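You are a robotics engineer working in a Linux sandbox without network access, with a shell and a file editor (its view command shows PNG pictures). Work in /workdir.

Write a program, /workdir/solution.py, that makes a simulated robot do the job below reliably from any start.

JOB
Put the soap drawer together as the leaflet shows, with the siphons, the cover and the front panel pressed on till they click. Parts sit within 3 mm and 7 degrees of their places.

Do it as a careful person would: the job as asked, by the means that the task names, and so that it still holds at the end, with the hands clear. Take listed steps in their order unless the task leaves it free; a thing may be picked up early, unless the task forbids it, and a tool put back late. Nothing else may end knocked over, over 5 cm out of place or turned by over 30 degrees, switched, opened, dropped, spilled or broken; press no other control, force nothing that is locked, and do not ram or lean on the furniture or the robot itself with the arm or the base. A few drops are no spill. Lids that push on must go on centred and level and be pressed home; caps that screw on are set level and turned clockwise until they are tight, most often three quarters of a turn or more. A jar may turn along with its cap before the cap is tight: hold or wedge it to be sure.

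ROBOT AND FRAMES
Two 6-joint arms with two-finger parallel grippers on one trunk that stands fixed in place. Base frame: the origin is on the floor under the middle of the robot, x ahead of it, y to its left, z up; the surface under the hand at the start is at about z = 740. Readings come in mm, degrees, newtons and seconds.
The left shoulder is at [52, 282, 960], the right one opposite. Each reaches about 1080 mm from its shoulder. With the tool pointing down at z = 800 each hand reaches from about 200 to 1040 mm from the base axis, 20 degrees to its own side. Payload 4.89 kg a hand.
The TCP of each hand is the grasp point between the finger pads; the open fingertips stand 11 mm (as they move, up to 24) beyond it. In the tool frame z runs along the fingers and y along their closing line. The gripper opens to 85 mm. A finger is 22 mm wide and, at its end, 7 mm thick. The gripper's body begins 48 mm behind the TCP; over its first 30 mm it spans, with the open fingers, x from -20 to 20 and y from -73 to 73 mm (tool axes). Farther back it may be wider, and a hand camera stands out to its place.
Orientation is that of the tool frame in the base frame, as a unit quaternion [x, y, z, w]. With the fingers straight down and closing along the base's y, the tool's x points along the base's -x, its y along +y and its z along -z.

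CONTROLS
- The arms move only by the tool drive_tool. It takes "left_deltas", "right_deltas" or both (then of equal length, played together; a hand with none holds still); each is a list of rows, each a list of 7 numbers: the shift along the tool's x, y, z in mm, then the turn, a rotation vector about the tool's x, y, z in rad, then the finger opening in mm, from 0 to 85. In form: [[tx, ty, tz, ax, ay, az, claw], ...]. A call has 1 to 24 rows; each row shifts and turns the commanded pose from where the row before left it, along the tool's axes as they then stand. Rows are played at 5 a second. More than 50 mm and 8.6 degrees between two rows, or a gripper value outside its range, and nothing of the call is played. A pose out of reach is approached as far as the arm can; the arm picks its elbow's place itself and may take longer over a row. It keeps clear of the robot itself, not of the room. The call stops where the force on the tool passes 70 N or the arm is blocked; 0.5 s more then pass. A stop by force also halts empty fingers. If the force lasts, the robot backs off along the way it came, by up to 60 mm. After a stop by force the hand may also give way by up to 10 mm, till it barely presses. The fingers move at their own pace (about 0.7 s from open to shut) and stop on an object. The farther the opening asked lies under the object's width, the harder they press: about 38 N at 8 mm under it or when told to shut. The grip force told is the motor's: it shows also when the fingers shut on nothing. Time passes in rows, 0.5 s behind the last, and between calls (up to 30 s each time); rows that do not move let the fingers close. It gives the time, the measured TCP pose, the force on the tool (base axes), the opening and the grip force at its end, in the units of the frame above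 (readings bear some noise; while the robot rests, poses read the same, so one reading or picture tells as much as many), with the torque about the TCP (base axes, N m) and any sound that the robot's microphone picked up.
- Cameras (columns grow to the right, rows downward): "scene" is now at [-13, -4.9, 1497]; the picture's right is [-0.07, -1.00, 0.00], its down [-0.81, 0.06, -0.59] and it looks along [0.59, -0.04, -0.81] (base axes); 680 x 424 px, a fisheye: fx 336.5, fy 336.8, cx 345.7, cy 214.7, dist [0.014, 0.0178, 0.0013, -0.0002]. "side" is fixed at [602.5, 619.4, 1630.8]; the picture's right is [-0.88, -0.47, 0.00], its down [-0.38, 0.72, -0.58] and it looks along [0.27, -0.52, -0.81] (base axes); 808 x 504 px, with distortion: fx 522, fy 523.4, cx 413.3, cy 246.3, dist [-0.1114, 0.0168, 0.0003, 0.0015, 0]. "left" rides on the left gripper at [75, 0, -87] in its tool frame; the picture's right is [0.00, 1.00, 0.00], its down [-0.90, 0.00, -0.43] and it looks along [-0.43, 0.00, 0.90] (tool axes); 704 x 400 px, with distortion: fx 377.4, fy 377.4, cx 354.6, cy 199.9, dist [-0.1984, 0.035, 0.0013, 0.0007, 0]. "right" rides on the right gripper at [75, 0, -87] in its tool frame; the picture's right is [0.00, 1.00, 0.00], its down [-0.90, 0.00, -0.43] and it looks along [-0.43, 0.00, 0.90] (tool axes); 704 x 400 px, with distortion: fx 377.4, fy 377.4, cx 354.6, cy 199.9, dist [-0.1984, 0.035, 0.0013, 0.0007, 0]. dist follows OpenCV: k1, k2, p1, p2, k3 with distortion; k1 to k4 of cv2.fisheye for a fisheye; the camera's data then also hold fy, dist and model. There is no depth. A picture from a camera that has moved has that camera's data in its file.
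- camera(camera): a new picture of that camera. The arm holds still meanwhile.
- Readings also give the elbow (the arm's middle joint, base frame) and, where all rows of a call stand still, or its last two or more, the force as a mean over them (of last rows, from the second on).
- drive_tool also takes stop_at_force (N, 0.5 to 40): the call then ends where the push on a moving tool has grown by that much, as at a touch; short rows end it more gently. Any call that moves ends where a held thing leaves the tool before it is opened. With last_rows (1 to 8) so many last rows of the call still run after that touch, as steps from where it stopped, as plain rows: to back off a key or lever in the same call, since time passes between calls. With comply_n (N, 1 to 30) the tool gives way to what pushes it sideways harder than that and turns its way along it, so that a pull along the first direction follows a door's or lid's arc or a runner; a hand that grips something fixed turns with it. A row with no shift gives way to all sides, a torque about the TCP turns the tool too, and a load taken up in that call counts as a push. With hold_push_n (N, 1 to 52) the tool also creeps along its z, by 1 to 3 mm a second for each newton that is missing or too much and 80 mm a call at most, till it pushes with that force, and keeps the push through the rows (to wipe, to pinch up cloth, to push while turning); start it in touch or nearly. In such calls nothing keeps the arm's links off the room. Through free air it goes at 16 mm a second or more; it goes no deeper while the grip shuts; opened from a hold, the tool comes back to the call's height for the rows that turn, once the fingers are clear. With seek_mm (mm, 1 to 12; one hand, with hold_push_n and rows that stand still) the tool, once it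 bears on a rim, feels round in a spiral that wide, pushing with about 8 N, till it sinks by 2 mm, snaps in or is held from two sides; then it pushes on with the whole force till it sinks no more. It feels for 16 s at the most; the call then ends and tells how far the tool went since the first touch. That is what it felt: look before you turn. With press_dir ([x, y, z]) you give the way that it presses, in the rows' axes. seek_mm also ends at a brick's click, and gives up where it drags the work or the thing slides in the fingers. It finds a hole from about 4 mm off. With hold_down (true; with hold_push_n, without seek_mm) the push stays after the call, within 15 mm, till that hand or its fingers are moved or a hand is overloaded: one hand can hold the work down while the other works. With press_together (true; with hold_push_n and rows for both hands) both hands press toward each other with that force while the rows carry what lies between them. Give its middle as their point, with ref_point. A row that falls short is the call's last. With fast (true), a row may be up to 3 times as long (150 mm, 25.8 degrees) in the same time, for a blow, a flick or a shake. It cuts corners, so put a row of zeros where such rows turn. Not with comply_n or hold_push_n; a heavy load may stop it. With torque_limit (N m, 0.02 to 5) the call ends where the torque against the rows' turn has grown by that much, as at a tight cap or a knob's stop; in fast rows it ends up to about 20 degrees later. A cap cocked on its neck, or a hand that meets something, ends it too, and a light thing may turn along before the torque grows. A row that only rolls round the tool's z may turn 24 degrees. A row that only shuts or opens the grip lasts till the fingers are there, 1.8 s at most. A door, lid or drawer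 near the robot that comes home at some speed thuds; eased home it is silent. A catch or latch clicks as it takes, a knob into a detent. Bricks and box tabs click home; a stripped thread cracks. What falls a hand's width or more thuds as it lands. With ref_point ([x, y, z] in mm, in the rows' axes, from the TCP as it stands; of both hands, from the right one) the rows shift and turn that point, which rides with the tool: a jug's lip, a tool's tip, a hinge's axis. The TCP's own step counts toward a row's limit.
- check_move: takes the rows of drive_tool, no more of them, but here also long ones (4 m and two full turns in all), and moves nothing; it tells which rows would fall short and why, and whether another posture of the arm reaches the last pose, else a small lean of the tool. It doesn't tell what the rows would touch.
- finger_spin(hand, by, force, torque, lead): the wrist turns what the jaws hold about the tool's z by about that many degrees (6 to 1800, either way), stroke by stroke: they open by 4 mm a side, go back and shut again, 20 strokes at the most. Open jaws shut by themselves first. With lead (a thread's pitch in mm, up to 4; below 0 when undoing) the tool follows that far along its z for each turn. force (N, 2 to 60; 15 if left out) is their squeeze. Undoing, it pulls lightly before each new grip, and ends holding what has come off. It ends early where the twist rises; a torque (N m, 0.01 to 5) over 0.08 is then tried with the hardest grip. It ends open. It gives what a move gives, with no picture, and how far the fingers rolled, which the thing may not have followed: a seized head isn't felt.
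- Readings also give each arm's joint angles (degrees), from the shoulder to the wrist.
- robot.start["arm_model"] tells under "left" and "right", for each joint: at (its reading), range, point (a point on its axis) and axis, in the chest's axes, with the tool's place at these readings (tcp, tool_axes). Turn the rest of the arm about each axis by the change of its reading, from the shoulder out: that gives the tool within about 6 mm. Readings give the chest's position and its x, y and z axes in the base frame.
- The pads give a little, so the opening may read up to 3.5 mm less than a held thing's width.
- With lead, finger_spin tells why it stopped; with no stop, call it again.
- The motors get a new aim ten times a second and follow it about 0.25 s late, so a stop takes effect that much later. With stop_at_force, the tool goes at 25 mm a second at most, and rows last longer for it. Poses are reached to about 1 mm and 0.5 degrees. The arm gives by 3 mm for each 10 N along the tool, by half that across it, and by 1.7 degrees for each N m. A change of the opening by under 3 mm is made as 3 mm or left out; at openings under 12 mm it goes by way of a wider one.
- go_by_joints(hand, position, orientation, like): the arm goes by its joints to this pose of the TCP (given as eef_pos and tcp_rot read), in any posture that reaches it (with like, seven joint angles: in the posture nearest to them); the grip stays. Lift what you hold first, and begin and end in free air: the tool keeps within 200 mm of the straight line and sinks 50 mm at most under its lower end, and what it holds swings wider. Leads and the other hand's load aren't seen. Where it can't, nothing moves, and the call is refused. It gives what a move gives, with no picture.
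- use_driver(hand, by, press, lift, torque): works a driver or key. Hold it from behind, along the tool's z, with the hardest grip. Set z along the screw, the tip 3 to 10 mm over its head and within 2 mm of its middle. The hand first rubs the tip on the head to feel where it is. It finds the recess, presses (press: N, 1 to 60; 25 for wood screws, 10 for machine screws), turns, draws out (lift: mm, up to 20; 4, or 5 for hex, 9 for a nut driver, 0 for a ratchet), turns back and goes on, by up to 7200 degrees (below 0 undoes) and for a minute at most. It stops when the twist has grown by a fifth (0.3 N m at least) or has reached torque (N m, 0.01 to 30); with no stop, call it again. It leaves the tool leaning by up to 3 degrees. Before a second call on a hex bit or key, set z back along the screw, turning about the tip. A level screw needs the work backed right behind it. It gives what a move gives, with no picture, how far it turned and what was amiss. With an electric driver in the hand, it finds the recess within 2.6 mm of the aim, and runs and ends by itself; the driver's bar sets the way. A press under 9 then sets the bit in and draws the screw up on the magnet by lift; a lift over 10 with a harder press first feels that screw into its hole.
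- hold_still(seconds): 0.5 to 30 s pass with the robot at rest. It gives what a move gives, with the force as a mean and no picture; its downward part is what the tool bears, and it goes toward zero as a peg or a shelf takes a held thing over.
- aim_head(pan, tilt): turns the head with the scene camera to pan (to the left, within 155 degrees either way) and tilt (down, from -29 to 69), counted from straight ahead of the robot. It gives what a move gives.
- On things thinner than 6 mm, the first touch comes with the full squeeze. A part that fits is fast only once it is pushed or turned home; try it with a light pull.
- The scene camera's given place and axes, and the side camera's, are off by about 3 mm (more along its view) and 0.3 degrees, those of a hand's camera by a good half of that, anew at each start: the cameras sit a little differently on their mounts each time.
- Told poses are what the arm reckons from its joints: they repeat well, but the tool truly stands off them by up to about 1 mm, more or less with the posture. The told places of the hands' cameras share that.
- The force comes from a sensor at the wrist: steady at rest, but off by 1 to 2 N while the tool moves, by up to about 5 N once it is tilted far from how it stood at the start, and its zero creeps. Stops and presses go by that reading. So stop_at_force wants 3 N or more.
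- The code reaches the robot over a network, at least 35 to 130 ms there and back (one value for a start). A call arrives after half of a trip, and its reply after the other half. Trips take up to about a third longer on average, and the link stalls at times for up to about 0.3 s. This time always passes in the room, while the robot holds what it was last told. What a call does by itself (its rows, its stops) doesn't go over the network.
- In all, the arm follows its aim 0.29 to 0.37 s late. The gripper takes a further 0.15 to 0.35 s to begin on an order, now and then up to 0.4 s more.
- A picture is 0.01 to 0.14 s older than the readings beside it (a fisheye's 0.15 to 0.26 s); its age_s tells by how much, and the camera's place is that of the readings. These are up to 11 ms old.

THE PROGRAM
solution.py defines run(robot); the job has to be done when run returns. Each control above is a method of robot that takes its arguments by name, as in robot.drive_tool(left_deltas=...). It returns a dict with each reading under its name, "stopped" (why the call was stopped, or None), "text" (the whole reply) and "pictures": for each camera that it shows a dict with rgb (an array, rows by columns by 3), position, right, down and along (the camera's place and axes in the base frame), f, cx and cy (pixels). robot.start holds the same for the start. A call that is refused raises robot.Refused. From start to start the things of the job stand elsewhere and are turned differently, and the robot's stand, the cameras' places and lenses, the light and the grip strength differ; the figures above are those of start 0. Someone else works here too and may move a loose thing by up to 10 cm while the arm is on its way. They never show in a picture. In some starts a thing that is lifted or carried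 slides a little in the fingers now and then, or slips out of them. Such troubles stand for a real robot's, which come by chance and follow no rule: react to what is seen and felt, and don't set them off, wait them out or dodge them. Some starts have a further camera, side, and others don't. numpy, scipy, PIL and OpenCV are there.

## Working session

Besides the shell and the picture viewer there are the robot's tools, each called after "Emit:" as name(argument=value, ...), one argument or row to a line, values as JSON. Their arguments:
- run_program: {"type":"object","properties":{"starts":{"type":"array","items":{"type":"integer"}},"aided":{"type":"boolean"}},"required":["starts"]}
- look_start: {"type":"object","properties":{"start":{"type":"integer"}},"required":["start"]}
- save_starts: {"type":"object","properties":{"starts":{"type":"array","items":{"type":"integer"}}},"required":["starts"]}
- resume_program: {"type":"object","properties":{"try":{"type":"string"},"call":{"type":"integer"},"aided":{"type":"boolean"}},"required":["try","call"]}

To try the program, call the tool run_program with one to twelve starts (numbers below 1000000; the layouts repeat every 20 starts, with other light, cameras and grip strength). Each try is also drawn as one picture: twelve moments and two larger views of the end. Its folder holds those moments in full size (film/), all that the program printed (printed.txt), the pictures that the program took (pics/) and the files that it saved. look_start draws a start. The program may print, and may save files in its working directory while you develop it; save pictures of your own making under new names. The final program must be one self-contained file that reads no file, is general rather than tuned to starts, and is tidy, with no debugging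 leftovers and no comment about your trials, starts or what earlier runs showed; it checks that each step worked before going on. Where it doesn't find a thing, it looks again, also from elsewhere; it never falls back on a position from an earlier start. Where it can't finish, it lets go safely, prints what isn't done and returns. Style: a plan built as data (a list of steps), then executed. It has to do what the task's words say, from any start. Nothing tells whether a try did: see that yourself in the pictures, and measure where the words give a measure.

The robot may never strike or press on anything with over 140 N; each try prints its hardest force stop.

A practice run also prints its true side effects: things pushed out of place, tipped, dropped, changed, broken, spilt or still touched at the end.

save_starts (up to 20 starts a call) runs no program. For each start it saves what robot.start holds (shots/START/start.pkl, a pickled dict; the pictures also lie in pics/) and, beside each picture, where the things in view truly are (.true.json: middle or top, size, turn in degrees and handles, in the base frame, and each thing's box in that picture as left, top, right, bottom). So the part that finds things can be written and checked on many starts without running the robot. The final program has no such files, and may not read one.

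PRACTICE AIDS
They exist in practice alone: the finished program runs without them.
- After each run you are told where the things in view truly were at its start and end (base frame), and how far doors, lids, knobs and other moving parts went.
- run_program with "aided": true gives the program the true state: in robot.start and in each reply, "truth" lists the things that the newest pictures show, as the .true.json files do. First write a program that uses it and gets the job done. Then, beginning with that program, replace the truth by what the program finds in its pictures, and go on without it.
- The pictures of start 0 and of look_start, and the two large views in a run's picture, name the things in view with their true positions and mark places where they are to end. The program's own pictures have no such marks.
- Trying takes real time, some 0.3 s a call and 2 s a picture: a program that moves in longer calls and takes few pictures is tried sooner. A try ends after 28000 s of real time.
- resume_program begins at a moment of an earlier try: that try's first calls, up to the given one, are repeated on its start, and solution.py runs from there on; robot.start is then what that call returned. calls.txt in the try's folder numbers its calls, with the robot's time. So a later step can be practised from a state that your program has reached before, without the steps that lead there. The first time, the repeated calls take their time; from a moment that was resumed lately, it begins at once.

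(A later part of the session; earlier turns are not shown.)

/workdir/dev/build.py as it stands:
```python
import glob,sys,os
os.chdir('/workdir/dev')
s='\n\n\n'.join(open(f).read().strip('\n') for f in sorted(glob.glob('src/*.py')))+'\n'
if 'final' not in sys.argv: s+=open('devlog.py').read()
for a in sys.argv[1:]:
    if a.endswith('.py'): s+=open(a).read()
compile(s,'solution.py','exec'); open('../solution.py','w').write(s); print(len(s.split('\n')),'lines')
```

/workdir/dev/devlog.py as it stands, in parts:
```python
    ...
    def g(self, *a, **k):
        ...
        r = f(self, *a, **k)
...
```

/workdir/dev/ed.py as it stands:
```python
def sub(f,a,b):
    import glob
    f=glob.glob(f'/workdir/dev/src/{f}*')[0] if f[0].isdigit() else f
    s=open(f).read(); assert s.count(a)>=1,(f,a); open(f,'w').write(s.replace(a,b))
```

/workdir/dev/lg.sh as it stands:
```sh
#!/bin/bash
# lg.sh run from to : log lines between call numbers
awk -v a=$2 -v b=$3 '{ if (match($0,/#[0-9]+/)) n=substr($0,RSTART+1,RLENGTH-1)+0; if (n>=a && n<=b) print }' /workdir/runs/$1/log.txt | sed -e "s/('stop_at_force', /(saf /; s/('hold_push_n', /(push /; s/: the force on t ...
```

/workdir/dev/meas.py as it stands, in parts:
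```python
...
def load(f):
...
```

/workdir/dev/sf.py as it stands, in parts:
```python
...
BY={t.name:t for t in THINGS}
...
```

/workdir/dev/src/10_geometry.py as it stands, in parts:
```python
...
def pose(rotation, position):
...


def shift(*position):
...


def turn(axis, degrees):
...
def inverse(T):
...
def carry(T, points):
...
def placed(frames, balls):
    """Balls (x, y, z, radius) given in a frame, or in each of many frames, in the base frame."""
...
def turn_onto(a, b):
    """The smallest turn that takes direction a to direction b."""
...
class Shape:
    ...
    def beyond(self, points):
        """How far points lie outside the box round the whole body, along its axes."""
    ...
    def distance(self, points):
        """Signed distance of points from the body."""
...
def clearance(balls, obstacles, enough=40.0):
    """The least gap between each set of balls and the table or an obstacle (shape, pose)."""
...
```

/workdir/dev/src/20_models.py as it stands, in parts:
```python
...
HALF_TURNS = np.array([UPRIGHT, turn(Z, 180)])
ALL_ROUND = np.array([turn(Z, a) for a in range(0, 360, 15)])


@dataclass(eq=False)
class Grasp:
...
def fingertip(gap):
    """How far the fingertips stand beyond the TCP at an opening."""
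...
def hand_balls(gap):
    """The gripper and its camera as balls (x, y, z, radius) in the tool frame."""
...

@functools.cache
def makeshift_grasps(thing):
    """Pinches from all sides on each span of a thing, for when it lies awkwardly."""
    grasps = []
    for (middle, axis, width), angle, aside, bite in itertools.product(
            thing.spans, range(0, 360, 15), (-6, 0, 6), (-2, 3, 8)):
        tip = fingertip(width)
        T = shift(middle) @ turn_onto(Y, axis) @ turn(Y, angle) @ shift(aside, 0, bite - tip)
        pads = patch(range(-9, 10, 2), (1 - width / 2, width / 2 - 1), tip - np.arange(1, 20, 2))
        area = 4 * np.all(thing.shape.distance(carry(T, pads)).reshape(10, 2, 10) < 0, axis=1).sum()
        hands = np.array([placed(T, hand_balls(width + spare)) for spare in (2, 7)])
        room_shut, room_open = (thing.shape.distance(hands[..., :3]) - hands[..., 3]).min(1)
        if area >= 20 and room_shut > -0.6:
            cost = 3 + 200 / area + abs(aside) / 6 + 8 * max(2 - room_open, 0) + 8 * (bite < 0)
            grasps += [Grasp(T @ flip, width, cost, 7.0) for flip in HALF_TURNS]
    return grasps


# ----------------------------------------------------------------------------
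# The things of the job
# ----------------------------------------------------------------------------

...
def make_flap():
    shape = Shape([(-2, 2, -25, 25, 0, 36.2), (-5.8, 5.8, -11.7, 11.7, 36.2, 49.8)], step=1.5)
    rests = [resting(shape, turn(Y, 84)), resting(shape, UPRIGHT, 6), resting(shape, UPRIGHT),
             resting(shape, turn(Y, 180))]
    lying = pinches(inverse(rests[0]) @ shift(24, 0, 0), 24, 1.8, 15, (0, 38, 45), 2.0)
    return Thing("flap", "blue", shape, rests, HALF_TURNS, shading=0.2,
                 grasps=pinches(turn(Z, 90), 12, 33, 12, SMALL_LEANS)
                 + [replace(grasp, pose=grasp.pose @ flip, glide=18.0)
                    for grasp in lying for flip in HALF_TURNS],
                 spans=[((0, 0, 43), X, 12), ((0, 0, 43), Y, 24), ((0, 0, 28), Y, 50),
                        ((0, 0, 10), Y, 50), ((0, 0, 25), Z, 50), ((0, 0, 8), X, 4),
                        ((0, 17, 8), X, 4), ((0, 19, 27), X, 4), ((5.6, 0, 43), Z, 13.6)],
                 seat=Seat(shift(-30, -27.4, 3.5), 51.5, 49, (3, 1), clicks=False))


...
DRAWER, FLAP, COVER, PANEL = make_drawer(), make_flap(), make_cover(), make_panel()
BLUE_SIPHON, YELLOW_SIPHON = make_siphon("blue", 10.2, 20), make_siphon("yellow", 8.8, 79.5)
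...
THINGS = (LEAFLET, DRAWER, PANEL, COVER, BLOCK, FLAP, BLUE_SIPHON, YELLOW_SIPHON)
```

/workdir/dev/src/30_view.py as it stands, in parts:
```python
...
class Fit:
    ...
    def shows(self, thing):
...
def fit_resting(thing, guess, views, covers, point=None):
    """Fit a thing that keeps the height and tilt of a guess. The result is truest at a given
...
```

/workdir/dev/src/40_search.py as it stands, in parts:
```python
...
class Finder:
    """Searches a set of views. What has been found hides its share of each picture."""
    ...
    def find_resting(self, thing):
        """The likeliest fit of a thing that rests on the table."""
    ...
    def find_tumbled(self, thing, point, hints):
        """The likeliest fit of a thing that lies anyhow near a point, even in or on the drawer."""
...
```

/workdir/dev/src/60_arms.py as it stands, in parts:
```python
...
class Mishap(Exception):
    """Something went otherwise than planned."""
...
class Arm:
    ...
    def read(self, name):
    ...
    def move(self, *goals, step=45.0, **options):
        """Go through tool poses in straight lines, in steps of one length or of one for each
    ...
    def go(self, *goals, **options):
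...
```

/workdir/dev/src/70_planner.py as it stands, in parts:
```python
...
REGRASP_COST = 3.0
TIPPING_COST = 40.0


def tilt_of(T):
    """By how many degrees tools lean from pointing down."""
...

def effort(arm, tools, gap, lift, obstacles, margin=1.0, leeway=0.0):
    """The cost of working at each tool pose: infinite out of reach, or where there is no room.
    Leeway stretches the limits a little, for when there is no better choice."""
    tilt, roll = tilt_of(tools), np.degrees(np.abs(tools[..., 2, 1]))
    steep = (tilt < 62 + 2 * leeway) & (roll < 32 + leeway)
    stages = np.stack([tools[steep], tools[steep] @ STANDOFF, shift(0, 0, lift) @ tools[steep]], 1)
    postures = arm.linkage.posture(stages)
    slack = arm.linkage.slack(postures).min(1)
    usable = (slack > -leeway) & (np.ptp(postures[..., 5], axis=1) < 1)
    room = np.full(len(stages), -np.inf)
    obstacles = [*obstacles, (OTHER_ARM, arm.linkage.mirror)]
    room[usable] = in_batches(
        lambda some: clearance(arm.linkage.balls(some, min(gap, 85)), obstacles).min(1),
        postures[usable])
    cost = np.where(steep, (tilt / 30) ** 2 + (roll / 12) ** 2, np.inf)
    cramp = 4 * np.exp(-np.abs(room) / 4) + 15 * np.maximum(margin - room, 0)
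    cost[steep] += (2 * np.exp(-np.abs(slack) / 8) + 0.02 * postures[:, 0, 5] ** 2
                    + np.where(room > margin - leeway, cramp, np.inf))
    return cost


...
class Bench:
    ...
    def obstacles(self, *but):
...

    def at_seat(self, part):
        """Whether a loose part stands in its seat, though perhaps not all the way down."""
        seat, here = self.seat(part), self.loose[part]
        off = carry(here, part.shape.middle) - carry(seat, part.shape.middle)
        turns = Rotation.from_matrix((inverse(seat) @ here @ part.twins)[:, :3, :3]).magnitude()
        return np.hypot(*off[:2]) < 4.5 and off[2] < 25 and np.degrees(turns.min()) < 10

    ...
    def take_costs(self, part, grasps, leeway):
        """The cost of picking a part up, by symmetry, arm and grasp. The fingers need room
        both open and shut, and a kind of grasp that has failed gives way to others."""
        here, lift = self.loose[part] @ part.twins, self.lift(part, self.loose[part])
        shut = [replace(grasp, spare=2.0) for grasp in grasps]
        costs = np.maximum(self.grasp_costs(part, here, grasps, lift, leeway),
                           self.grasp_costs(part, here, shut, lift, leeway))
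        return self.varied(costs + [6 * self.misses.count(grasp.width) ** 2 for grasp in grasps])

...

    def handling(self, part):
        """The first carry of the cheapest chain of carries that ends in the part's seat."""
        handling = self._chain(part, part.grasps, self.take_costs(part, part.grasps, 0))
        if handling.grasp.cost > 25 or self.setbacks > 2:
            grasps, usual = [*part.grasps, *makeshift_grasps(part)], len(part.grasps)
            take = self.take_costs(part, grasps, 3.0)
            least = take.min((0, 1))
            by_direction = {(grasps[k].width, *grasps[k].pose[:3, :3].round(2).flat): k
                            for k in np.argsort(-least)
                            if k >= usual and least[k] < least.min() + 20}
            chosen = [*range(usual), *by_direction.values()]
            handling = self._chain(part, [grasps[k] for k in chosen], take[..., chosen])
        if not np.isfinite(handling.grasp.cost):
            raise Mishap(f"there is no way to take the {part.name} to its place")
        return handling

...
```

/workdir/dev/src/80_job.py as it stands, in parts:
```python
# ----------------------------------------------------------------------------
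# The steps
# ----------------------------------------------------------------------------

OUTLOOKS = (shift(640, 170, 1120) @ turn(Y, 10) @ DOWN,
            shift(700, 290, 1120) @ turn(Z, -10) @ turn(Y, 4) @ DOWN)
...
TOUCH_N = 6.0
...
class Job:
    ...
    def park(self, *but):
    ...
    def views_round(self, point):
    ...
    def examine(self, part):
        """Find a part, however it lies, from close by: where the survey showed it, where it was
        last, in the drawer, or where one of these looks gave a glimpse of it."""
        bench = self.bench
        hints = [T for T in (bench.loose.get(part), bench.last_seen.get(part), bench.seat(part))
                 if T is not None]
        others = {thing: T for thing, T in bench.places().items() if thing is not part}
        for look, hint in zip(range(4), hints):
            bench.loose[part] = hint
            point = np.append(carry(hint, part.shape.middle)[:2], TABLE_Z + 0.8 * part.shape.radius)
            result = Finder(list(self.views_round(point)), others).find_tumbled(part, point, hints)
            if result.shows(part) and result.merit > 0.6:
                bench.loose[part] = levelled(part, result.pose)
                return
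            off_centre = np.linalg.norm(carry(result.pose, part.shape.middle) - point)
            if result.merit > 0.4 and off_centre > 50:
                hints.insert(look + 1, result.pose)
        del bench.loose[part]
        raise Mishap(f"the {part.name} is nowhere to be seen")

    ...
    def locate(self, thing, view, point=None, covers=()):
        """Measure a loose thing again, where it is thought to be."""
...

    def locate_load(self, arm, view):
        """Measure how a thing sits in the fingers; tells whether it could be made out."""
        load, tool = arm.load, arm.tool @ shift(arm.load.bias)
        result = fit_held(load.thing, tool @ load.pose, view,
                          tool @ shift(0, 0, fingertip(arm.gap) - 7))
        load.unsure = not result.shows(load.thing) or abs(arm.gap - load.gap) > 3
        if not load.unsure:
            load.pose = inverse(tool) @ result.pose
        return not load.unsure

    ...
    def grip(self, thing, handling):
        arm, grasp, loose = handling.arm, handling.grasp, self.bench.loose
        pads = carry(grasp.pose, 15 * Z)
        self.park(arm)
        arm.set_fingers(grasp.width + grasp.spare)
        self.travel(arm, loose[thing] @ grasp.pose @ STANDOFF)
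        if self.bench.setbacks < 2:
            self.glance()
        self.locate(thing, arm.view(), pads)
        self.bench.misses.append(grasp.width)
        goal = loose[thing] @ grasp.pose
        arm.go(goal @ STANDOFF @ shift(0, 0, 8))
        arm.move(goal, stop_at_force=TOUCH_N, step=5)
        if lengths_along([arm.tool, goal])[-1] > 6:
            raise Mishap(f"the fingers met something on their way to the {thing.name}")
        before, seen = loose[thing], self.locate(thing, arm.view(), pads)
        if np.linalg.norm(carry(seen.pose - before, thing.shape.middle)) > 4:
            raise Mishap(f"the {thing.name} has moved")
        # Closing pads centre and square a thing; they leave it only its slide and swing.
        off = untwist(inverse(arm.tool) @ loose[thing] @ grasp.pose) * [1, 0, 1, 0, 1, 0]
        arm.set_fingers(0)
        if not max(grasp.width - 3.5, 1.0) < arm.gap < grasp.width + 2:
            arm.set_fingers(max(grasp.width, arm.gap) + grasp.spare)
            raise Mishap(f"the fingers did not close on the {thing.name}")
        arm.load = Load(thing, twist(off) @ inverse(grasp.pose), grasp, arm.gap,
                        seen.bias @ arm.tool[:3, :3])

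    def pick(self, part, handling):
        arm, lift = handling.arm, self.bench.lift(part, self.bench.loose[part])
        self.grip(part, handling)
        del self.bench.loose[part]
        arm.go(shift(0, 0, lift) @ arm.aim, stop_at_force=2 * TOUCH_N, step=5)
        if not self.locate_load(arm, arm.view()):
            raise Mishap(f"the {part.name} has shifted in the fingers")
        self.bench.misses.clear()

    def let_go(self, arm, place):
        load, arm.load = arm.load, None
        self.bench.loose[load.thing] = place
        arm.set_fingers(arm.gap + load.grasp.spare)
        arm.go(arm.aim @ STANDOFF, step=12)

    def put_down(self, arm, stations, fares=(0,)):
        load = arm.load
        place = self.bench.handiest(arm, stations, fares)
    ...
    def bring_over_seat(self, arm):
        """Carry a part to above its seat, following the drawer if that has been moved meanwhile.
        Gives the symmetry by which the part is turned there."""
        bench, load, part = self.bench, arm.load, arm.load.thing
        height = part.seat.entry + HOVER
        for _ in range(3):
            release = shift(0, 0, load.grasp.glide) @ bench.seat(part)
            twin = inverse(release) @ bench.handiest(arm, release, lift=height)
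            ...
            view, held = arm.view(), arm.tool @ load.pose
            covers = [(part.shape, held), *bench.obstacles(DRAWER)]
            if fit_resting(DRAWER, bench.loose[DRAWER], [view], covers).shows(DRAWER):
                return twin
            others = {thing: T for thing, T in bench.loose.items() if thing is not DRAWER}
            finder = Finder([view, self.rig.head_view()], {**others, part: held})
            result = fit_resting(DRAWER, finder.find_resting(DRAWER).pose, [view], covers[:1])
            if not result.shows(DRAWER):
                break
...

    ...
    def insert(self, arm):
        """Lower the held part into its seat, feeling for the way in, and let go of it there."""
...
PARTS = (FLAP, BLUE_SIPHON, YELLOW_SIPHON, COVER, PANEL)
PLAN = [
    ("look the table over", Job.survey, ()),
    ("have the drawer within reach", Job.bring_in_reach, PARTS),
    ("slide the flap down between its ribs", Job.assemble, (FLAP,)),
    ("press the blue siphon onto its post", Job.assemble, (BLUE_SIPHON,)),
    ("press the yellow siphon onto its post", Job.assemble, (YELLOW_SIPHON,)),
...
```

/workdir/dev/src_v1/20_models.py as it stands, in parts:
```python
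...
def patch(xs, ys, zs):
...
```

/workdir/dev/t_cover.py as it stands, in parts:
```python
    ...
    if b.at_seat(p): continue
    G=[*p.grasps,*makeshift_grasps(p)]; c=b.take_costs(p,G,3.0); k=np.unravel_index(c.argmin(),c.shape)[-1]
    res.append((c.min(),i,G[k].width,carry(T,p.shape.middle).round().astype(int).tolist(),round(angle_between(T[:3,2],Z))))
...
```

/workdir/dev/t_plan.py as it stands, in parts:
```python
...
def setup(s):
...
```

View /workdir/v/a.jpg

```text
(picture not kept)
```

```bash
cd /workdir/dev; cat > met.py <<'E'
import sys,re
for run in sys.argv[1:]:
    L=open(f'../runs/{run}/log.txt').read().split('\n'); print('==',run)
    for i,l in enumerate(L):
        if l.startswith('HANDLING') and ', 7.0,' in l:
            o=[re.sub(r"HANDLING (\w+).*?'(.)\w+', ([\d.]+), 7.0, 'lean (\d+).*",r'\1 \2\3/\4',l)]
            for m in L[i+1:]:
                if m.startswith(('MISHAP','HANDLING')) or "12.0)" in m: o.append(re.sub('MISHAP|the |fingers |yellow |blue |siphon ','',m)[:16] if 'MISH' in m else 'LIFT gap'+re.search(r'gap (\S+)',m)[1]); break
                if 'fit#' in m: o.append(re.sub(r' +',' ',re.sub(r'.*fit#\d+ (.).*? u(\S+) d \[ *(\S+ +\S+ +\S+).*',r'\1\2[\3]',m)))
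                if "6.0)" in m: o.append('short'+re.search(r'off (\S+)',m)[1]+' F'+re.sub(r' +',' ',re.search(r'F (\[.*?\])',m)[1]))
                elif 'rows2 ' in m and any('short' in x for x in o) and not any('gap' in x for x in o): o.append('gap'+re.search(r'gap (\S+)',m)[1])
            print(*o)
E
python3 met.py 022_start6{4,5,6}
```

```text
== 022_start64
blue l14/15 b0.82/0.66[0.8 1.3 -1.2] short0.5 F[0.2, 0.4, 0.2] b0.65/0.87[-0.2 -0.6 -2.2] gap13.9 LIFT gap13.9
yellow r14/90 y0.96/0.90[-2. 2.4 -0.2] short5.9 F[0.2, -1.0, -2.1] #392 met somethi
yellow r14/90 y0.95/0.88[-2.2 3.1 -0.3] short4.9 F[0.3, -0.9, -1.3] y0.74/0.63[-2.8 2.3 0.5] #430 has moved
yellow r14/90 y0.96/0.93[0.6 -0.2 -0.5] short6.1 F[1.5, -1.4, -2.7] #465 met somethi
yellow r32/90 y0.96/0.92[0.4 -1.6 -1.7] short0.3 F[1.2, -1.4, -0.7] y0.85/0.77[0.8 0.1 -1.1] gap33.9 LIFT gap0.0
yellow r32/45 y0.95/0.91[1.2 -0.5 0.2] short5.9 F[-0.1, -1.9, 0.9] y0.87/0.76[0.7 0.3 -0.] gap36.0 #542 did not clo
yellow r32/45 y0.91/0.85[-1.5 1.9 -0.1] short6.0 F[-0.5, -1.7, 1.5] #579 met somethi
yellow l14/30 y0.97/0.96[-0.8 1.7 -1.8] short16.6 F[0.1, -0.1, -0.1] #617 met somethi
yellow r32/75 y0.86/0.70[-2.9 4.4 -0.6] short1.1 F[1.6, -2.2, 0.7] y0.00/0.00[-0. 0. 0.] #656 is not wher
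yellow l14/30 y0.97/0.94[-0.6 1.7 -2.1] short20.2 F[0.5, -0.3, 1.2] #694 met somethi
yellow r14/30 y0.91/0.78[1. -0.5 0.] short0.5 F[-1.7, -1.6, 1.8] y0.70/1.00[1. -0.5 0.1] gap13.9 LIFT gap13.9
== 022_start65
blue r14/15 b0.80/0.70[-0.4 2.3 -0.9] short7.9 F[1.7, 0.4, 1.4] #150 met somethi
blue l14/15 b0.85/0.66[-2. 1.8 -1.3] short0.5 F[0.8, -0.7, -0.6] b0.65/0.57[-2.9 -0.3 0.1] gap13.9 LIFT gap13.9
blue l3/90 b0.91/0.87[0.3 0.4 0.5] short0.6 F[0.2, -1.1, 0.1] b0.81/0.68[0.2 0.4 0.8] gap2.7 LIFT gap2.7
yellow l32/75 y0.82/0.78[0.3 3. -0.7] short0.1 F[-1.6, -1.7, -0.8] y0.71/0.51[1.2 3.4 0.5] #382 has moved
yellow r32/75 y0.92/0.89[2.1 2.4 -0.8] short0.8 F[0.1, -0.3, 1.8] y0.76/0.57[0.3 4.1 0.] #420 has moved
yellow r14/90 y0.76/0.57[0.1 3.6 -0.8] short0.9 F[1.9, 0.8, -0.3] y0.38/0.10[0.4 0.7 0.3] #459 is not wher
yellow l32/60 y0.95/0.93[0.5 -0.6 0.2] short1.3 F[-0.7, -1.5, 0.5] y0.72/0.50[0.1 1.1 2.] gap34.9 #499 did not clo
yellow r14/90 y0.92/0.87[1.4 2.9 -0.6] short1.0 F[1.8, 1.2, 0.0] y0.00/0.00[0. 0. 0.] #537 is not wher
yellow l14/90 y0.93/0.87[0.3 -0.7 -0.9] short4.9 F[0.0, -0.6, -1.9] y0.93/0.90[-1.9 4.2 -0.5] #575 has moved
yellow l32/75 y0.88/0.75[0.8 -1. -0.8] short0.5 F[0.2, 1.0, 0.2] y0.97/0.95[-0.1 -0.5 -0.5] gap34.9 #614 did not clo
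yellow l14/30 y0.87/0.63[0.4 -0.1 0.7] short21.0 F[0.9, -1.0, 1.5] #650 met somethi
yellow l32/60 y0.92/0.87[0.3 -0.6 0.4] short0.9 F[-0.8, -0.2, -0.9] y0.83/0.62[0.2 -0.9 -0.5] gap34.9 #689 did not clo
yellow l14/30 y0.90/0.70[0.6 -0.3 0.7] short21.7 F[-0.6, -0.8, 1.7] #726 met somethi
yellow l32/60 y0.91/0.87[0.2 -1.4 0.2] short0.4 F[-1.0, -0.3, -1.4] y0.81/0.68[0.2 0.1 0.6] gap34.9 #766 did not clo
yellow l14/30 y1.00/1.00[1. 1.2 -0.8] short21.2 F[-0.8, -0.4, 1.6] #800 met somethi
yellow r32/75 y0.92/0.85[1.9 1.8 -0.1] short1.2 F[0.4, 0.7, 0.0] y0.61/0.49[0.6 4. 0.2] #840 has moved
== 022_start66
blue r3/90 b0.93/0.89[0.7 -0.7 0.4] short0.3 F[0.4, 0.0, -0.2] b0.87/0.76[-0.2 -0.1 0.9] gap2.9 LIFT gap2.9
blue l14/0 b0.90/0.83[-0.4 1.4 -0.5] short10.3 F[-0.7, -0.3, 1.7] #266 met somethi
blue l14/15 b0.92/0.82[-0. 1.6 -0.8] short0.5 F[0.5, -0.5, 0.5] b0.81/0.79[0.3 1. 0.3] gap13.6 LIFT gap13.6
yellow l14/30 y0.84/0.76[0.3 -2.2 -1.6] short16.9 F[-0.5, 0.7, 2.0] #387 met somethi
yellow l14/30 y0.82/0.73[0.6 -1.9 -1.6] short17.2 F[-1.2, 0.5, 0.9] #423 met somethi
yellow l32/45 y0.80/0.74[1.9 -1.9 -1.6] short29.2 F[0.2, -0.2, -0.7] #459 met somethi
yellow l14/30 y0.96/0.88[-2. 0.3 -0.5] short3.7 F[0.1, 1.9, 8.3] y0.85/1.00[-0.7 -0. -0.] gap0.0 #496 did not clo
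yellow r14/30 y0.93/0.77[-2.5 0.6 -0.7] short4.1 F[2.2, 0.4, 6.5] y0.75/1.00[-0.8 0.3 0.1] gap0.0 #538 did not clo
yellow l14/30 y0.93/0.81[-1.5 0.4 -0.6] short23.9 F[-0.5, 1.4, 2.1] #574 met somethi
yellow r14/30 y0.79/0.72[0.9 -1. -1.7] short16.7 F[0.4, -0.3, 0.3] #612 met somethi
yellow r32/45 y0.72/0.63[1.8 -1. -0.5] short25.2 F[1.3, -1.1, 0.1] #648 met somethi
yellow l14/30 y0.86/0.76[0.6 -1.9 -1.3] short16.8 F[-1.0, 0.7, 1.3] #684 met somethi
yellow r14/30 y0.86/0.76[0.9 -0.9 -1.6] short17.2 F[0.8, -1.0, 0.6] #720 met somethi
yellow r14/30 y0.79/0.71[0.6 -0.7 -1.7] short16.6 F[0.4, -0.6, 0.2] #757 met somethi
yellow l14/30 y0.87/0.78[0.4 -1.8 -1.3] short17.3 F[-1.1, 1.4, 2.1] #792 met somethi
```

```bash
cd /workdir/dev; cat > wt.py <<'E'
import glob,re,numpy as np,collections
R=collections.defaultdict(list)
for f in sorted(glob.glob('../runs/01[6-9]*/log.txt')+glob.glob('../runs/02*/log.txt')):
    name=None; last=None
    for l in open(f):
        if l.startswith('HANDLING'): name=l.split()[1]
        m=re.search(r'F \[.*?, .*?, (.*?)\]',l)
        if m:
            if "12.0)" in l and name: R[name].append((round(float(m[1])-last,1),f.split('/')[2][:3]+f.split('/')[2][9:]+l.split()[0])); name=None
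            last=float(m[1])
for k,v in R.items(): a=np.array([x[0] for x in v]); print(k,len(a),a.mean().round(2),a.std().round(2),sorted(v)[:4])
E
python3 wt.py
```

```text
flap 75 -0.91 0.46 [(-2.4, '01953#66'), (-2.1, '02059#66'), (-1.8, '02062#23'), (-1.7, '01951#23')]
blue 128 -0.91 0.54 [(-4.0, '02268#252'), (-3.3, '02268#96'), (-2.4, '01960#106'), (-2.0, '017100#108')]
yellow 123 -0.84 0.69 [(-4.2, '02268#347'), (-3.8, '02264#503'), (-3.7, '02264#733'), (-2.0, '01960#204')]
cover 51 -0.94 0.46 [(-2.2, '02058#270'), (-1.7, '017101#136'), (-1.5, '01951#298'), (-1.5, '01953#364')]
front 76 -2.05 0.91 [(-5.8, '01848#256'), (-5.7, '01960#248'), (-4.0, '01955#402'), (-3.6, '02056#248')]
```

```bash
cd /workdir/dev; for a in 68:252 68:347 64:503 64:733; do s=${a%:*}; n=${a#*:}; ./lg.sh 022_start$s $((n-2)) $((n+3)) 125 | grep rows | sed -E 's/ t[0-9.]+//; s/ off.*//' | tr '\n' '|'; echo; done; export OMP_NUM_THREADS=1; python3 sf.py 022_start68:94:blue 022_start68:97:blue 022_start68:100:blue
```

```text
 #251 l rows2 [556.4, -22.4, 810.4] F [-1.0, 0.1, 2.9] gap 14.0| #252 l rows13 (saf 12.0) [556.0, -21.4, 866.3] F [-0.7, 0.1, -1.1] gap 14.0| #254 l rows17 [714.4, -72.1, 813.1] F [-1.1, -0.8, -0.4] gap 14.0|
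 #346 l rows2 [594.0, 43.6, 806.6] F [-1.3, -1.3, 3.2] gap 14.0| #347 l rows14 (saf 12.0) [594.2, 44.0, 865.4] F [-1.0, -1.4, -1.0] gap 14.0| #349 l rows11 [643.9, 140.5, 811.8] F [0.0, -1.8, -0.9] gap 14.0|
 #502 r rows2 [740.9, -29.4, 795.7] F [1.5, -0.5, 1.1] gap 33.9| #503 r rows10 (saf 12.0) [740.2, -30.3, 815.1] F [0.8, -1.5, -2.7] gap 0.0| #504 r rows9 [764.0, -49.3, 904.7] F [0.8, -1.8, -2.8] gap 0.0| #505 r rows22 [499.9, -400.0, 1110.1] F [-0.6, -0.9, 0.0] gap 0.0|
 #732 r rows2 [729.1, -10.9, 803.6] F [-1.6, -1.2, 4.3] gap 13.9| #733 r rows10 (saf 12.0) [728.9, -11.6, 847.4] F [-2.1, -1.7, 0.6] gap 13.9| #735 r rows14 [653.3, 29.0, 806.1] F [0.1, -2.3, -2.0] gap 13.9|
```

View /workdir/v/a.jpg

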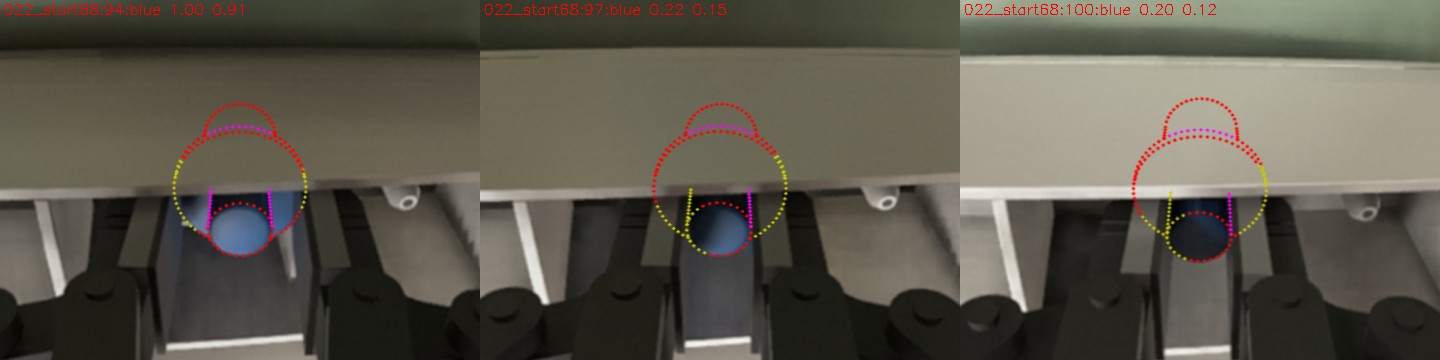

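```bash
cd /workdir/dev; cp -r src /tmp/src_022; cat > /tmp/e.py <<'E'
import sys,re; sys.path.insert(0,'/workdir/dev')
from ed import sub
s=open('src/20_models.py').read()
old=s[s.index('@functools.cache\ndef makeshift_grasps'):s.index('\n\n\n# ----------------------------------------------------------------------------\n# The things of the job')]
sub('20',old,'''@functools.cache
def pinch_families(thing):
    """For each span of a thing and each side to come from: the span's width, the tool poses that
    pinch it more or less deeply, and their costs."""
    families = []
    spots = patch(range(-20, 21), [0], range(-12, 10))
    tips = patch(np.arange(-9, 10, 1.5), [0], np.arange(-3, 10, 1.5))
    on_pad = np.minimum(11 - np.abs(tips[:, :1] - spots[:, 0]), tips[:, 2:] - spots[:, 2])
    for (middle, axis, width), angle in itertools.product(thing.spans, range(0, 360, 15)):
        frame = shift(middle) @ turn_onto(Y, axis) @ turn(Y, angle)
        away = np.max([thing.shape.distance(carry(frame, spots + side * (width / 2 - 1) * Y))
                       for side in (-1, 1)], axis=0)
        hold = np.clip(on_pad[:, away < away.min() + 0.1].max(1), 1, 8)
        poses = frame @ [shift(tip - fingertip(width) * Z) for tip in tips]
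        hands = np.array([placed(poses, hand_balls(width + spare)) for spare in (SHUT, AJAR)])
        room_shut, room_open = (thing.shape.distance(hands[..., :3]) - hands[..., 3]).min(-1)
        costs = 3 + 60 / hold ** 2 + np.abs(tips[:, 0]) / 8 + 4 * np.maximum(2 - room_open, 0)
        good = (hold > 1.4) & (room_shut > -0.6)
        if good.any():
            families.append((width, poses[good], costs[good]))
    return families''')
sub('20','''ALL_ROUND = np.array([turn(Z, a) for a in range(0, 360, 15)])
''','''ALL_ROUND = np.array([turn(Z, a) for a in range(0, 360, 15)])
SHUT, AJAR = 2.0, 7.0  # openings beyond a thing's width: about to hold it, and in a tight spot
''')
sub('70','''def effort(arm, tools''','''def slant_cost(tools, leeway):
    tilt, roll = tilt_of(tools), np.degrees(np.abs(tools[..., 2, 1]))
    steep = (tilt < 62 + 2 * leeway) & (roll < 32 + leeway)
    return np.where(steep, (tilt / 30) ** 2 + (roll / 12) ** 2, np.inf)


def cramp_cost(room, leeway, margin=1.0):
    cost = 4 * np.exp(-np.abs(room) / 4) + 15 * np.maximum(margin - room, 0)
    return np.where(room > margin - leeway, cost, np.inf)


def effort(arm, tools''')
sub('70','''    tilt, roll = tilt_of(tools), np.degrees(np.abs(tools[..., 2, 1]))
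    steep = (tilt < 62 + 2 * leeway) & (roll < 32 + leeway)
    stages =''','''    cost = slant_cost(tools, leeway)
    steep = np.isfinite(cost)
    stages =''')
sub('70','''    cost = np.where(steep, (tilt / 30) ** 2 + (roll / 12) ** 2, np.inf)
    cramp = 4 * np.exp(-np.abs(room) / 4) + 15 * np.maximum(margin - room, 0)
''','')
sub('70','''+ np.where(room > margin - leeway, cramp, np.inf))''','''+ cramp_cost(room, leeway, margin))''')
sub('70','''TIPPING_COST = 40.0
''','''TIPPING_COST = 40.0
LEEWAY = 3.0
''')
sub('70','spare=2.0)','spare=SHUT)')
sub('70','''    def handling(self, part):''','''    def makeshift_grasps(self, part):
        """For a part that lies awkwardly: of each family of pinches, the one that fits in best."""
        for width, poses, costs in pinch_families(part):
            tools = self.loose[part] @ part.twins[:, None] @ poses
            total = costs + slant_cost(tools, LEEWAY)
            steep = np.isfinite(total)
            hand = np.vstack([hand_balls(width + spare) for spare in (SHUT, AJAR)])
            room = clearance(placed(tools[steep], hand), self.obstacles(part), enough=8)
            total[steep] += cramp_cost(room, LEEWAY)
            if np.isfinite(total.min()):
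                k = total.min(0).argmin()
                yield from (Grasp(poses[k] @ flip, width, costs[k], AJAR) for flip in HALF_TURNS)

    def handling(self, part):''')
sub('70','''            grasps, usual = [*part.grasps, *makeshift_grasps(part)], len(part.grasps)
            take = self.take_costs(part, grasps, 3.0)
            least = take.min((0, 1))
            by_direction = {(grasps[k].width, *grasps[k].pose[:3, :3].round(2).flat): k
                            for k in np.argsort(-least)
                            if k >= usual and least[k] < least.min() + 20}
            chosen = [*range(usual), *by_direction.values()]
''','''            grasps = [*part.grasps, *self.makeshift_grasps(part)]
            take = self.take_costs(part, grasps, LEEWAY)
            chosen = [k for k, least in enumerate(take.min((0, 1)))
                      if k < len(part.grasps) or least < take.min() + 20]
''')
sub('70','''    def at_seat(self, part):''','''    def in_drawer(self, thing):
        within = inverse(self.loose[DRAWER]) @ self.loose[thing]
        return DRAWER.shape.beyond(carry(within, thing.shape.middle)) < -5

    def at_seat(self, part):''')
sub('80','''            result = Finder(list(self.views_round(point)), others).find_tumbled(part, point, hints)
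            if result.shows(part) and result.merit > 0.6:
''','''            finder = Finder(list(self.views_round(point)), others)
            result = finder.find_tumbled(part, point, hints)
            if result.shows(part) and result.merit > 0.6:
                bench.loose[DRAWER] = finder.found[DRAWER]
''')
sub('80','''    def locate_load(self, arm, view):''','''    def locate_to_grip(self, thing, view, point):
        """A part that lies in the drawer is half hidden, so it is measured by the drawer."""
        loose = self.bench.loose
        if not self.bench.in_drawer(thing):
            return self.locate(thing, view, point)
        within = inverse(loose[DRAWER]) @ loose[thing]
        drawer = self.locate(DRAWER, view, carry(within, point))
        loose[thing] = drawer.pose @ within
        return replace(drawer, pose=loose[thing])

    def locate_load(self, arm, view):''')
sub('80','''        self.locate(thing, arm.view(), pads)
''','''        self.locate_to_grip(thing, arm.view(), pads)
''')
sub('80','''loose[thing], self.locate(thing, arm.view(), pads)''','''loose[thing], self.locate_to_grip(thing, arm.view(), pads)''')
s=open('src/80_job.py').read()
old=s[s.index('    def pick(self'):s.index('    def let_go')]
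sub('80',old,'''    def pick(self, part, handling):
        bench, arm = self.bench, handling.arm
        lift, from_drawer = bench.lift(part, bench.loose[part]), bench.in_drawer(part)
        self.grip(part, handling)
        place, low = bench.loose.pop(part), arm.aim
        arm.go(shift(0, 0, lift) @ low, stop_at_force=2 * TOUCH_N, step=5)
        view = arm.view()
        if self.locate_load(arm, view):
            bench.misses.clear()
        elif from_drawer and not self.drawer_stands(arm, view):
            arm.move(low, stop_at_force=2 * TOUCH_N, step=3)
            self.let_go(arm, place)
            raise Mishap(f"the {part.name} sticks in the drawer")
        else:
            raise Mishap(f"the {part.name} has shifted in the fingers")

''')
sub('80','''    def locate_load(self, arm, view):''','''    def drawer_stands(self, arm, view):
        """Whether a view past an arm's load shows the drawer where it was."""
        covers = [(arm.load.thing.shape, arm.tool @ arm.load.pose), *self.bench.obstacles(DRAWER)]
        return fit_resting(DRAWER, self.bench.loose[DRAWER], [view], covers).shows(DRAWER)

    def locate_load(self, arm, view):''')
sub('80','''            covers = [(part.shape, held), *bench.obstacles(DRAWER)]
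            if fit_resting(DRAWER, bench.loose[DRAWER], [view], covers).shows(DRAWER):
''','''            if self.drawer_stands(arm, view):
''')
sub('80','''            result = fit_resting(DRAWER, finder.find_resting(DRAWER).pose, [view], covers[:1])
''','''            guess = finder.find_resting(DRAWER).pose
            result = fit_resting(DRAWER, guess, [view], [(part.shape, held)])
''')
E
python3 /tmp/e.py && python3 build.py final; sed -i 's/\*makeshift_grasps(p)/*b.makeshift_grasps(p)/' t_cover.py
cat > t_why.py <<'E'
import sys; A=sys.argv[1:]; __name__='x'; exec(open('t_plan.py').read()); BY={t.name:t for t in THINGS}
D=pickle.load(open('drops.pkl','rb'))
def case(a):
    if ':' in a:
        n,i=map(int,a.split(':')); p=PARTS[n]; rig,b=setup(i%20); park(b)
        for q in PARTS[:n]: del b.loose[q]; b.fitted.append(q)
        b.loose[p]=b.loose[DRAWER]@D[p.name][i]
    else:
        n,T,W=pickle.load(open(a,'rb')); s=int(a.split('start')[1].split('_')[0]); rig,b=setup(s%20); p=BY[n]; b.loose={BY[k]:v for k,v in W.items()}; b.loose[p]=T; park(b)
    return b,p
if 'why' in sys.argv[0]:
  for a in A:
    b,p=case(a); t0=time.time(); G=list(b.makeshift_grasps(p)); t1=time.time()-t0; L=inverse(b.loose[DRAWER])@b.loose[p]
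    print(a[-8:],carry(L,p.shape.middle).round(),'z',L[:3,2].round(1),len(G),'%.0fs'%t1,end=' ')
    if G: c=b.take_costs(p,G,3.0); W=np.array([g.width for g in G])
    for w in sorted({g.width for g in G}):
        cc=np.where(W==w,c,np.inf); t,_,k=np.unravel_index(cc.argmin(),c.shape); T=b.loose[p]@p.twins[t]@G[k].pose
        print(f'| w{w}/{tilt_of(G[k].pose):.0f} own{G[k].cost:.0f} c{cc.min():.0f} tilt{tilt_of(T):.0f} r{clearance(placed(T,hand_balls(w+7)),b.obstacles(p)):.1f}',end=' ')
    print()
E
export OMP_NUM_THREADS=1 OPENBLAS_NUM_THREADS=1; python3 sx.py 022_start65:5 >/dev/null; python3 t_why.py /tmp/tum_022_start64_{5,9}.pkl /tmp/tum_022_start65_5.pkl /tmp/tum_022_start66_5.pkl /tmp/tum_021_start203_{1,2}.pkl 2:13 2:51 2:17 2:32 0:{105,104,78,70,67,62,54,52,47,18,10,13}
```

```text
1827 lines
64_5.pkl [66. 31. 29.] z [0.1 0.8 0.6] 20 4s | w32/45 own11 c46 tilt7 r1.1 
64_9.pkl [66. 33. 27.] z [0.1 0.6 0.8] 8 3s | w32/30 own11 c56 tilt10 r-1.5 
65_5.pkl [64. 32. 28.] z [0.1 0.7 0.7] 16 3s | w32/60 own5 c44 tilt13 r-1.4 
66_5.pkl [92. 31. 28.] z [-0.1  0.7  0.7] 4 3s | w32/30 own14 c61 tilt14 r-0.3 
03_1.pkl [66. 25. 35.] z [ 0.1 -1.  -0.1] 58 8s | w3/90 own9 c13 tilt34 r1.1 | w17.6/90 own7 c44 tilt12 r-1.0 | w32/120 own8 c44 tilt26 r-0.4 
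03_2.pkl [66. 25. 33.] z [ 0.1 -1.   0. ] 56 8s | w3/90 own8 c11 tilt4 r1.4 | w17.6/90 own13 c58 tilt11 r-1.7 | w32/60 own7 c49 tilt29 r-1.6 
2:13 [ 80. -23.  18.] z [-0.7 -0.7  0.3] 24 9s | w3/90 own13 c39 tilt19 r-0.4 
2:51 [92. 23. 31.] z [-0.1 -0.7  0.7] 0 3s 
2:17 [91. 18. 30.] z [ 0.  -0.1  1. ] 16 4s | w14/0 own11 c14 tilt5 r1.7 | w32/30 own13 c61 tilt28 r0.5 
2:32 [92. 28. 39.] z [-0.1 -0.8  0.5] 24 8s | w3/90 own14 c61 tilt41 r-1.4 | w14/0 own11 c55 tilt58 r-1.5 
0:105 [ -3. -28.  24.] z [ 0.8 -0.  -0.6] 0 2s 
0:104 [-52. -29.  24.] z [-0.9 -0.  -0.4] 0 1s 
0:78 [-38.  27.   8.] z [ 1.  -0.   0.1] 0 1s 
0:70 [-60.  21.  27.] z [-0.2 -0.4  0.9] 16 2s | w50/15 own19 c50 tilt12 r-0.8 
0:67 [-70. -28.   8.] z [-1.   0.   0.1] 0 2s 
0:62 [-65.  28.   8.] z [-0.  -1.   0.1] 0 1s 
0:54 [-46. -28.  23.] z [-0.9 -0.  -0.3] 0 1s 
0:52 [-48.  38.  28.] z [-0.9  0.  -0.5] 0 2s 
0:47 [-73. -20.  22.] z [-1.  0.  0.] 0 0s 
0:18 [-73.  27.   8.] z [-1.  -0.   0.1] 0 1s 
0:10 [-82. -28.   8.] z [0.  1.  0.1] 0 1s 
0:13 [-54.  33.  23.] z [-0.  -0.8 -0.6] 16 1s | w50/135 own6 c51 tilt7 r-1.9 
```

```bash
cd /workdir/dev; cat > /tmp/e.py <<'E'
import sys,re; sys.path.insert(0,'/workdir/dev')
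from ed import sub
sub('20','''        away = np.max([thing.shape.distance(carry(frame, spots + side * (width / 2 - 1) * Y))
                       for side in (-1, 1)], axis=0)
        hold = np.clip(on_pad[:, away < away.min() + 0.1].max(1), 1, 8)
''','''        depths = [-thing.shape.distance(carry(frame, spots + side * (width / 2 - 1) * Y))
                  for side in (-1, 1)]
        touching = np.isclose(depths, 1, atol=0.12).all(0)
        hold = np.minimum(on_pad[:, touching].max(1, initial=1), 8)
''')
sub('20','''                 spans=[((0, 0, 43), X, 12), ((0, 0, 43), Y, 24), ((0, 0, 28), Y, 50),
                        ((0, 0, 10), Y, 50), ((0, 0, 25), Z, 50), ((0, 0, 8), X, 4),''','''                 spans=[((0, 0, 43), X, 11.6), ((0, 0, 43), Y, 23.4), ((0, 0, 28), Y, 50),
                        ((0, 0, 7), Y, 50), ((0, 0, 24.9), Z, 49.8), ((0, 0, 8), X, 4),''')
E
python3 /tmp/e.py; export OMP_NUM_THREADS=1 OPENBLAS_NUM_THREADS=1; python3 t_why.py /tmp/tum_022_start64_{5,9}.pkl /tmp/tum_022_start65_5.pkl /tmp/tum_022_start66_5.pkl 2:13 2:51 2:17 2:32 0:{105,104,78,70,67,62,54,52,47,18,10,13} | grep "|"
```

```text
64_5.pkl [66. 31. 29.] z [0.1 0.8 0.6] 44 5s | w14/45 own15 c20 tilt14 r1.0 | w32/45 own11 c46 tilt7 r1.1 
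64_9.pkl [66. 33. 27.] z [0.1 0.6 0.8] 32 6s | w14/30 own8 c11 tilt12 r1.2 | w32/30 own11 c56 tilt10 r-1.5 
65_5.pkl [64. 32. 28.] z [0.1 0.7 0.7] 36 5s | w14/45 own15 c19 tilt8 r1.1 | w32/60 own5 c44 tilt13 r-1.4 
66_5.pkl [92. 31. 28.] z [-0.1  0.7  0.7] 28 5s | w14/30 own14 c25 tilt18 r0.6 | w32/30 own14 c61 tilt14 r-0.3 
2:13 [ 80. -23.  18.] z [-0.7 -0.7  0.3] 36 10s | w3/90 own13 c39 tilt19 r-0.4 | w14/90 own23 c62 tilt15 r-1.4 
2:51 [92. 23. 31.] z [-0.1 -0.7  0.7] 28 4s | w14/30 own14 c23 tilt19 r0.7 
2:17 [91. 18. 30.] z [ 0.  -0.1  1. ] 32 7s | w14/0 own11 c14 tilt5 r1.7 | w32/30 own13 c61 tilt28 r0.5 
2:32 [92. 28. 39.] z [-0.1 -0.8  0.5] 56 8s | w3/90 own14 c61 tilt41 r-1.4 | w14/45 own15 c22 tilt25 r1.9 
0:70 [-60.  21.  27.] z [-0.2 -0.4  0.9] 38 2s | w23.4/15 own6 c15 tilt12 r0.6 | w50/15 own19 c50 tilt12 r-0.8 
0:13 [-54.  33.  23.] z [-0.  -0.8 -0.6] 20 1s | w23.4/135 own21 c53 tilt7 r-0.9 | w50/120 own6 c51 tilt8 r-1.9 
```

```bash
cd /workdir/dev; ls e*.py; grep -l -i "resum\|arm_model" e*.py; cat > e8.py <<'E'


# ---- resumed after the blue siphon (development only) ----
PLAN[:] = [("mark", lambda s: s.bench.fitted.extend([FLAP, BLUE_SIPHON]), ()), ("free", Job.free_hands, ()), PLAN[0], PLAN[4]]
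ATTEMPTS = 6
E
python3 build.py e8.py; sed -n '354,356p' ../runs/022_start64/calls.txt
```

```text
e1.py
e2.py
e3.py
e4.py
e5.py
e6.py
e7.py
ed.py
1900 lines
354 812.7 s drive_tool
355 815.2 s drive_tool
356 820.9 s drive_tool
```

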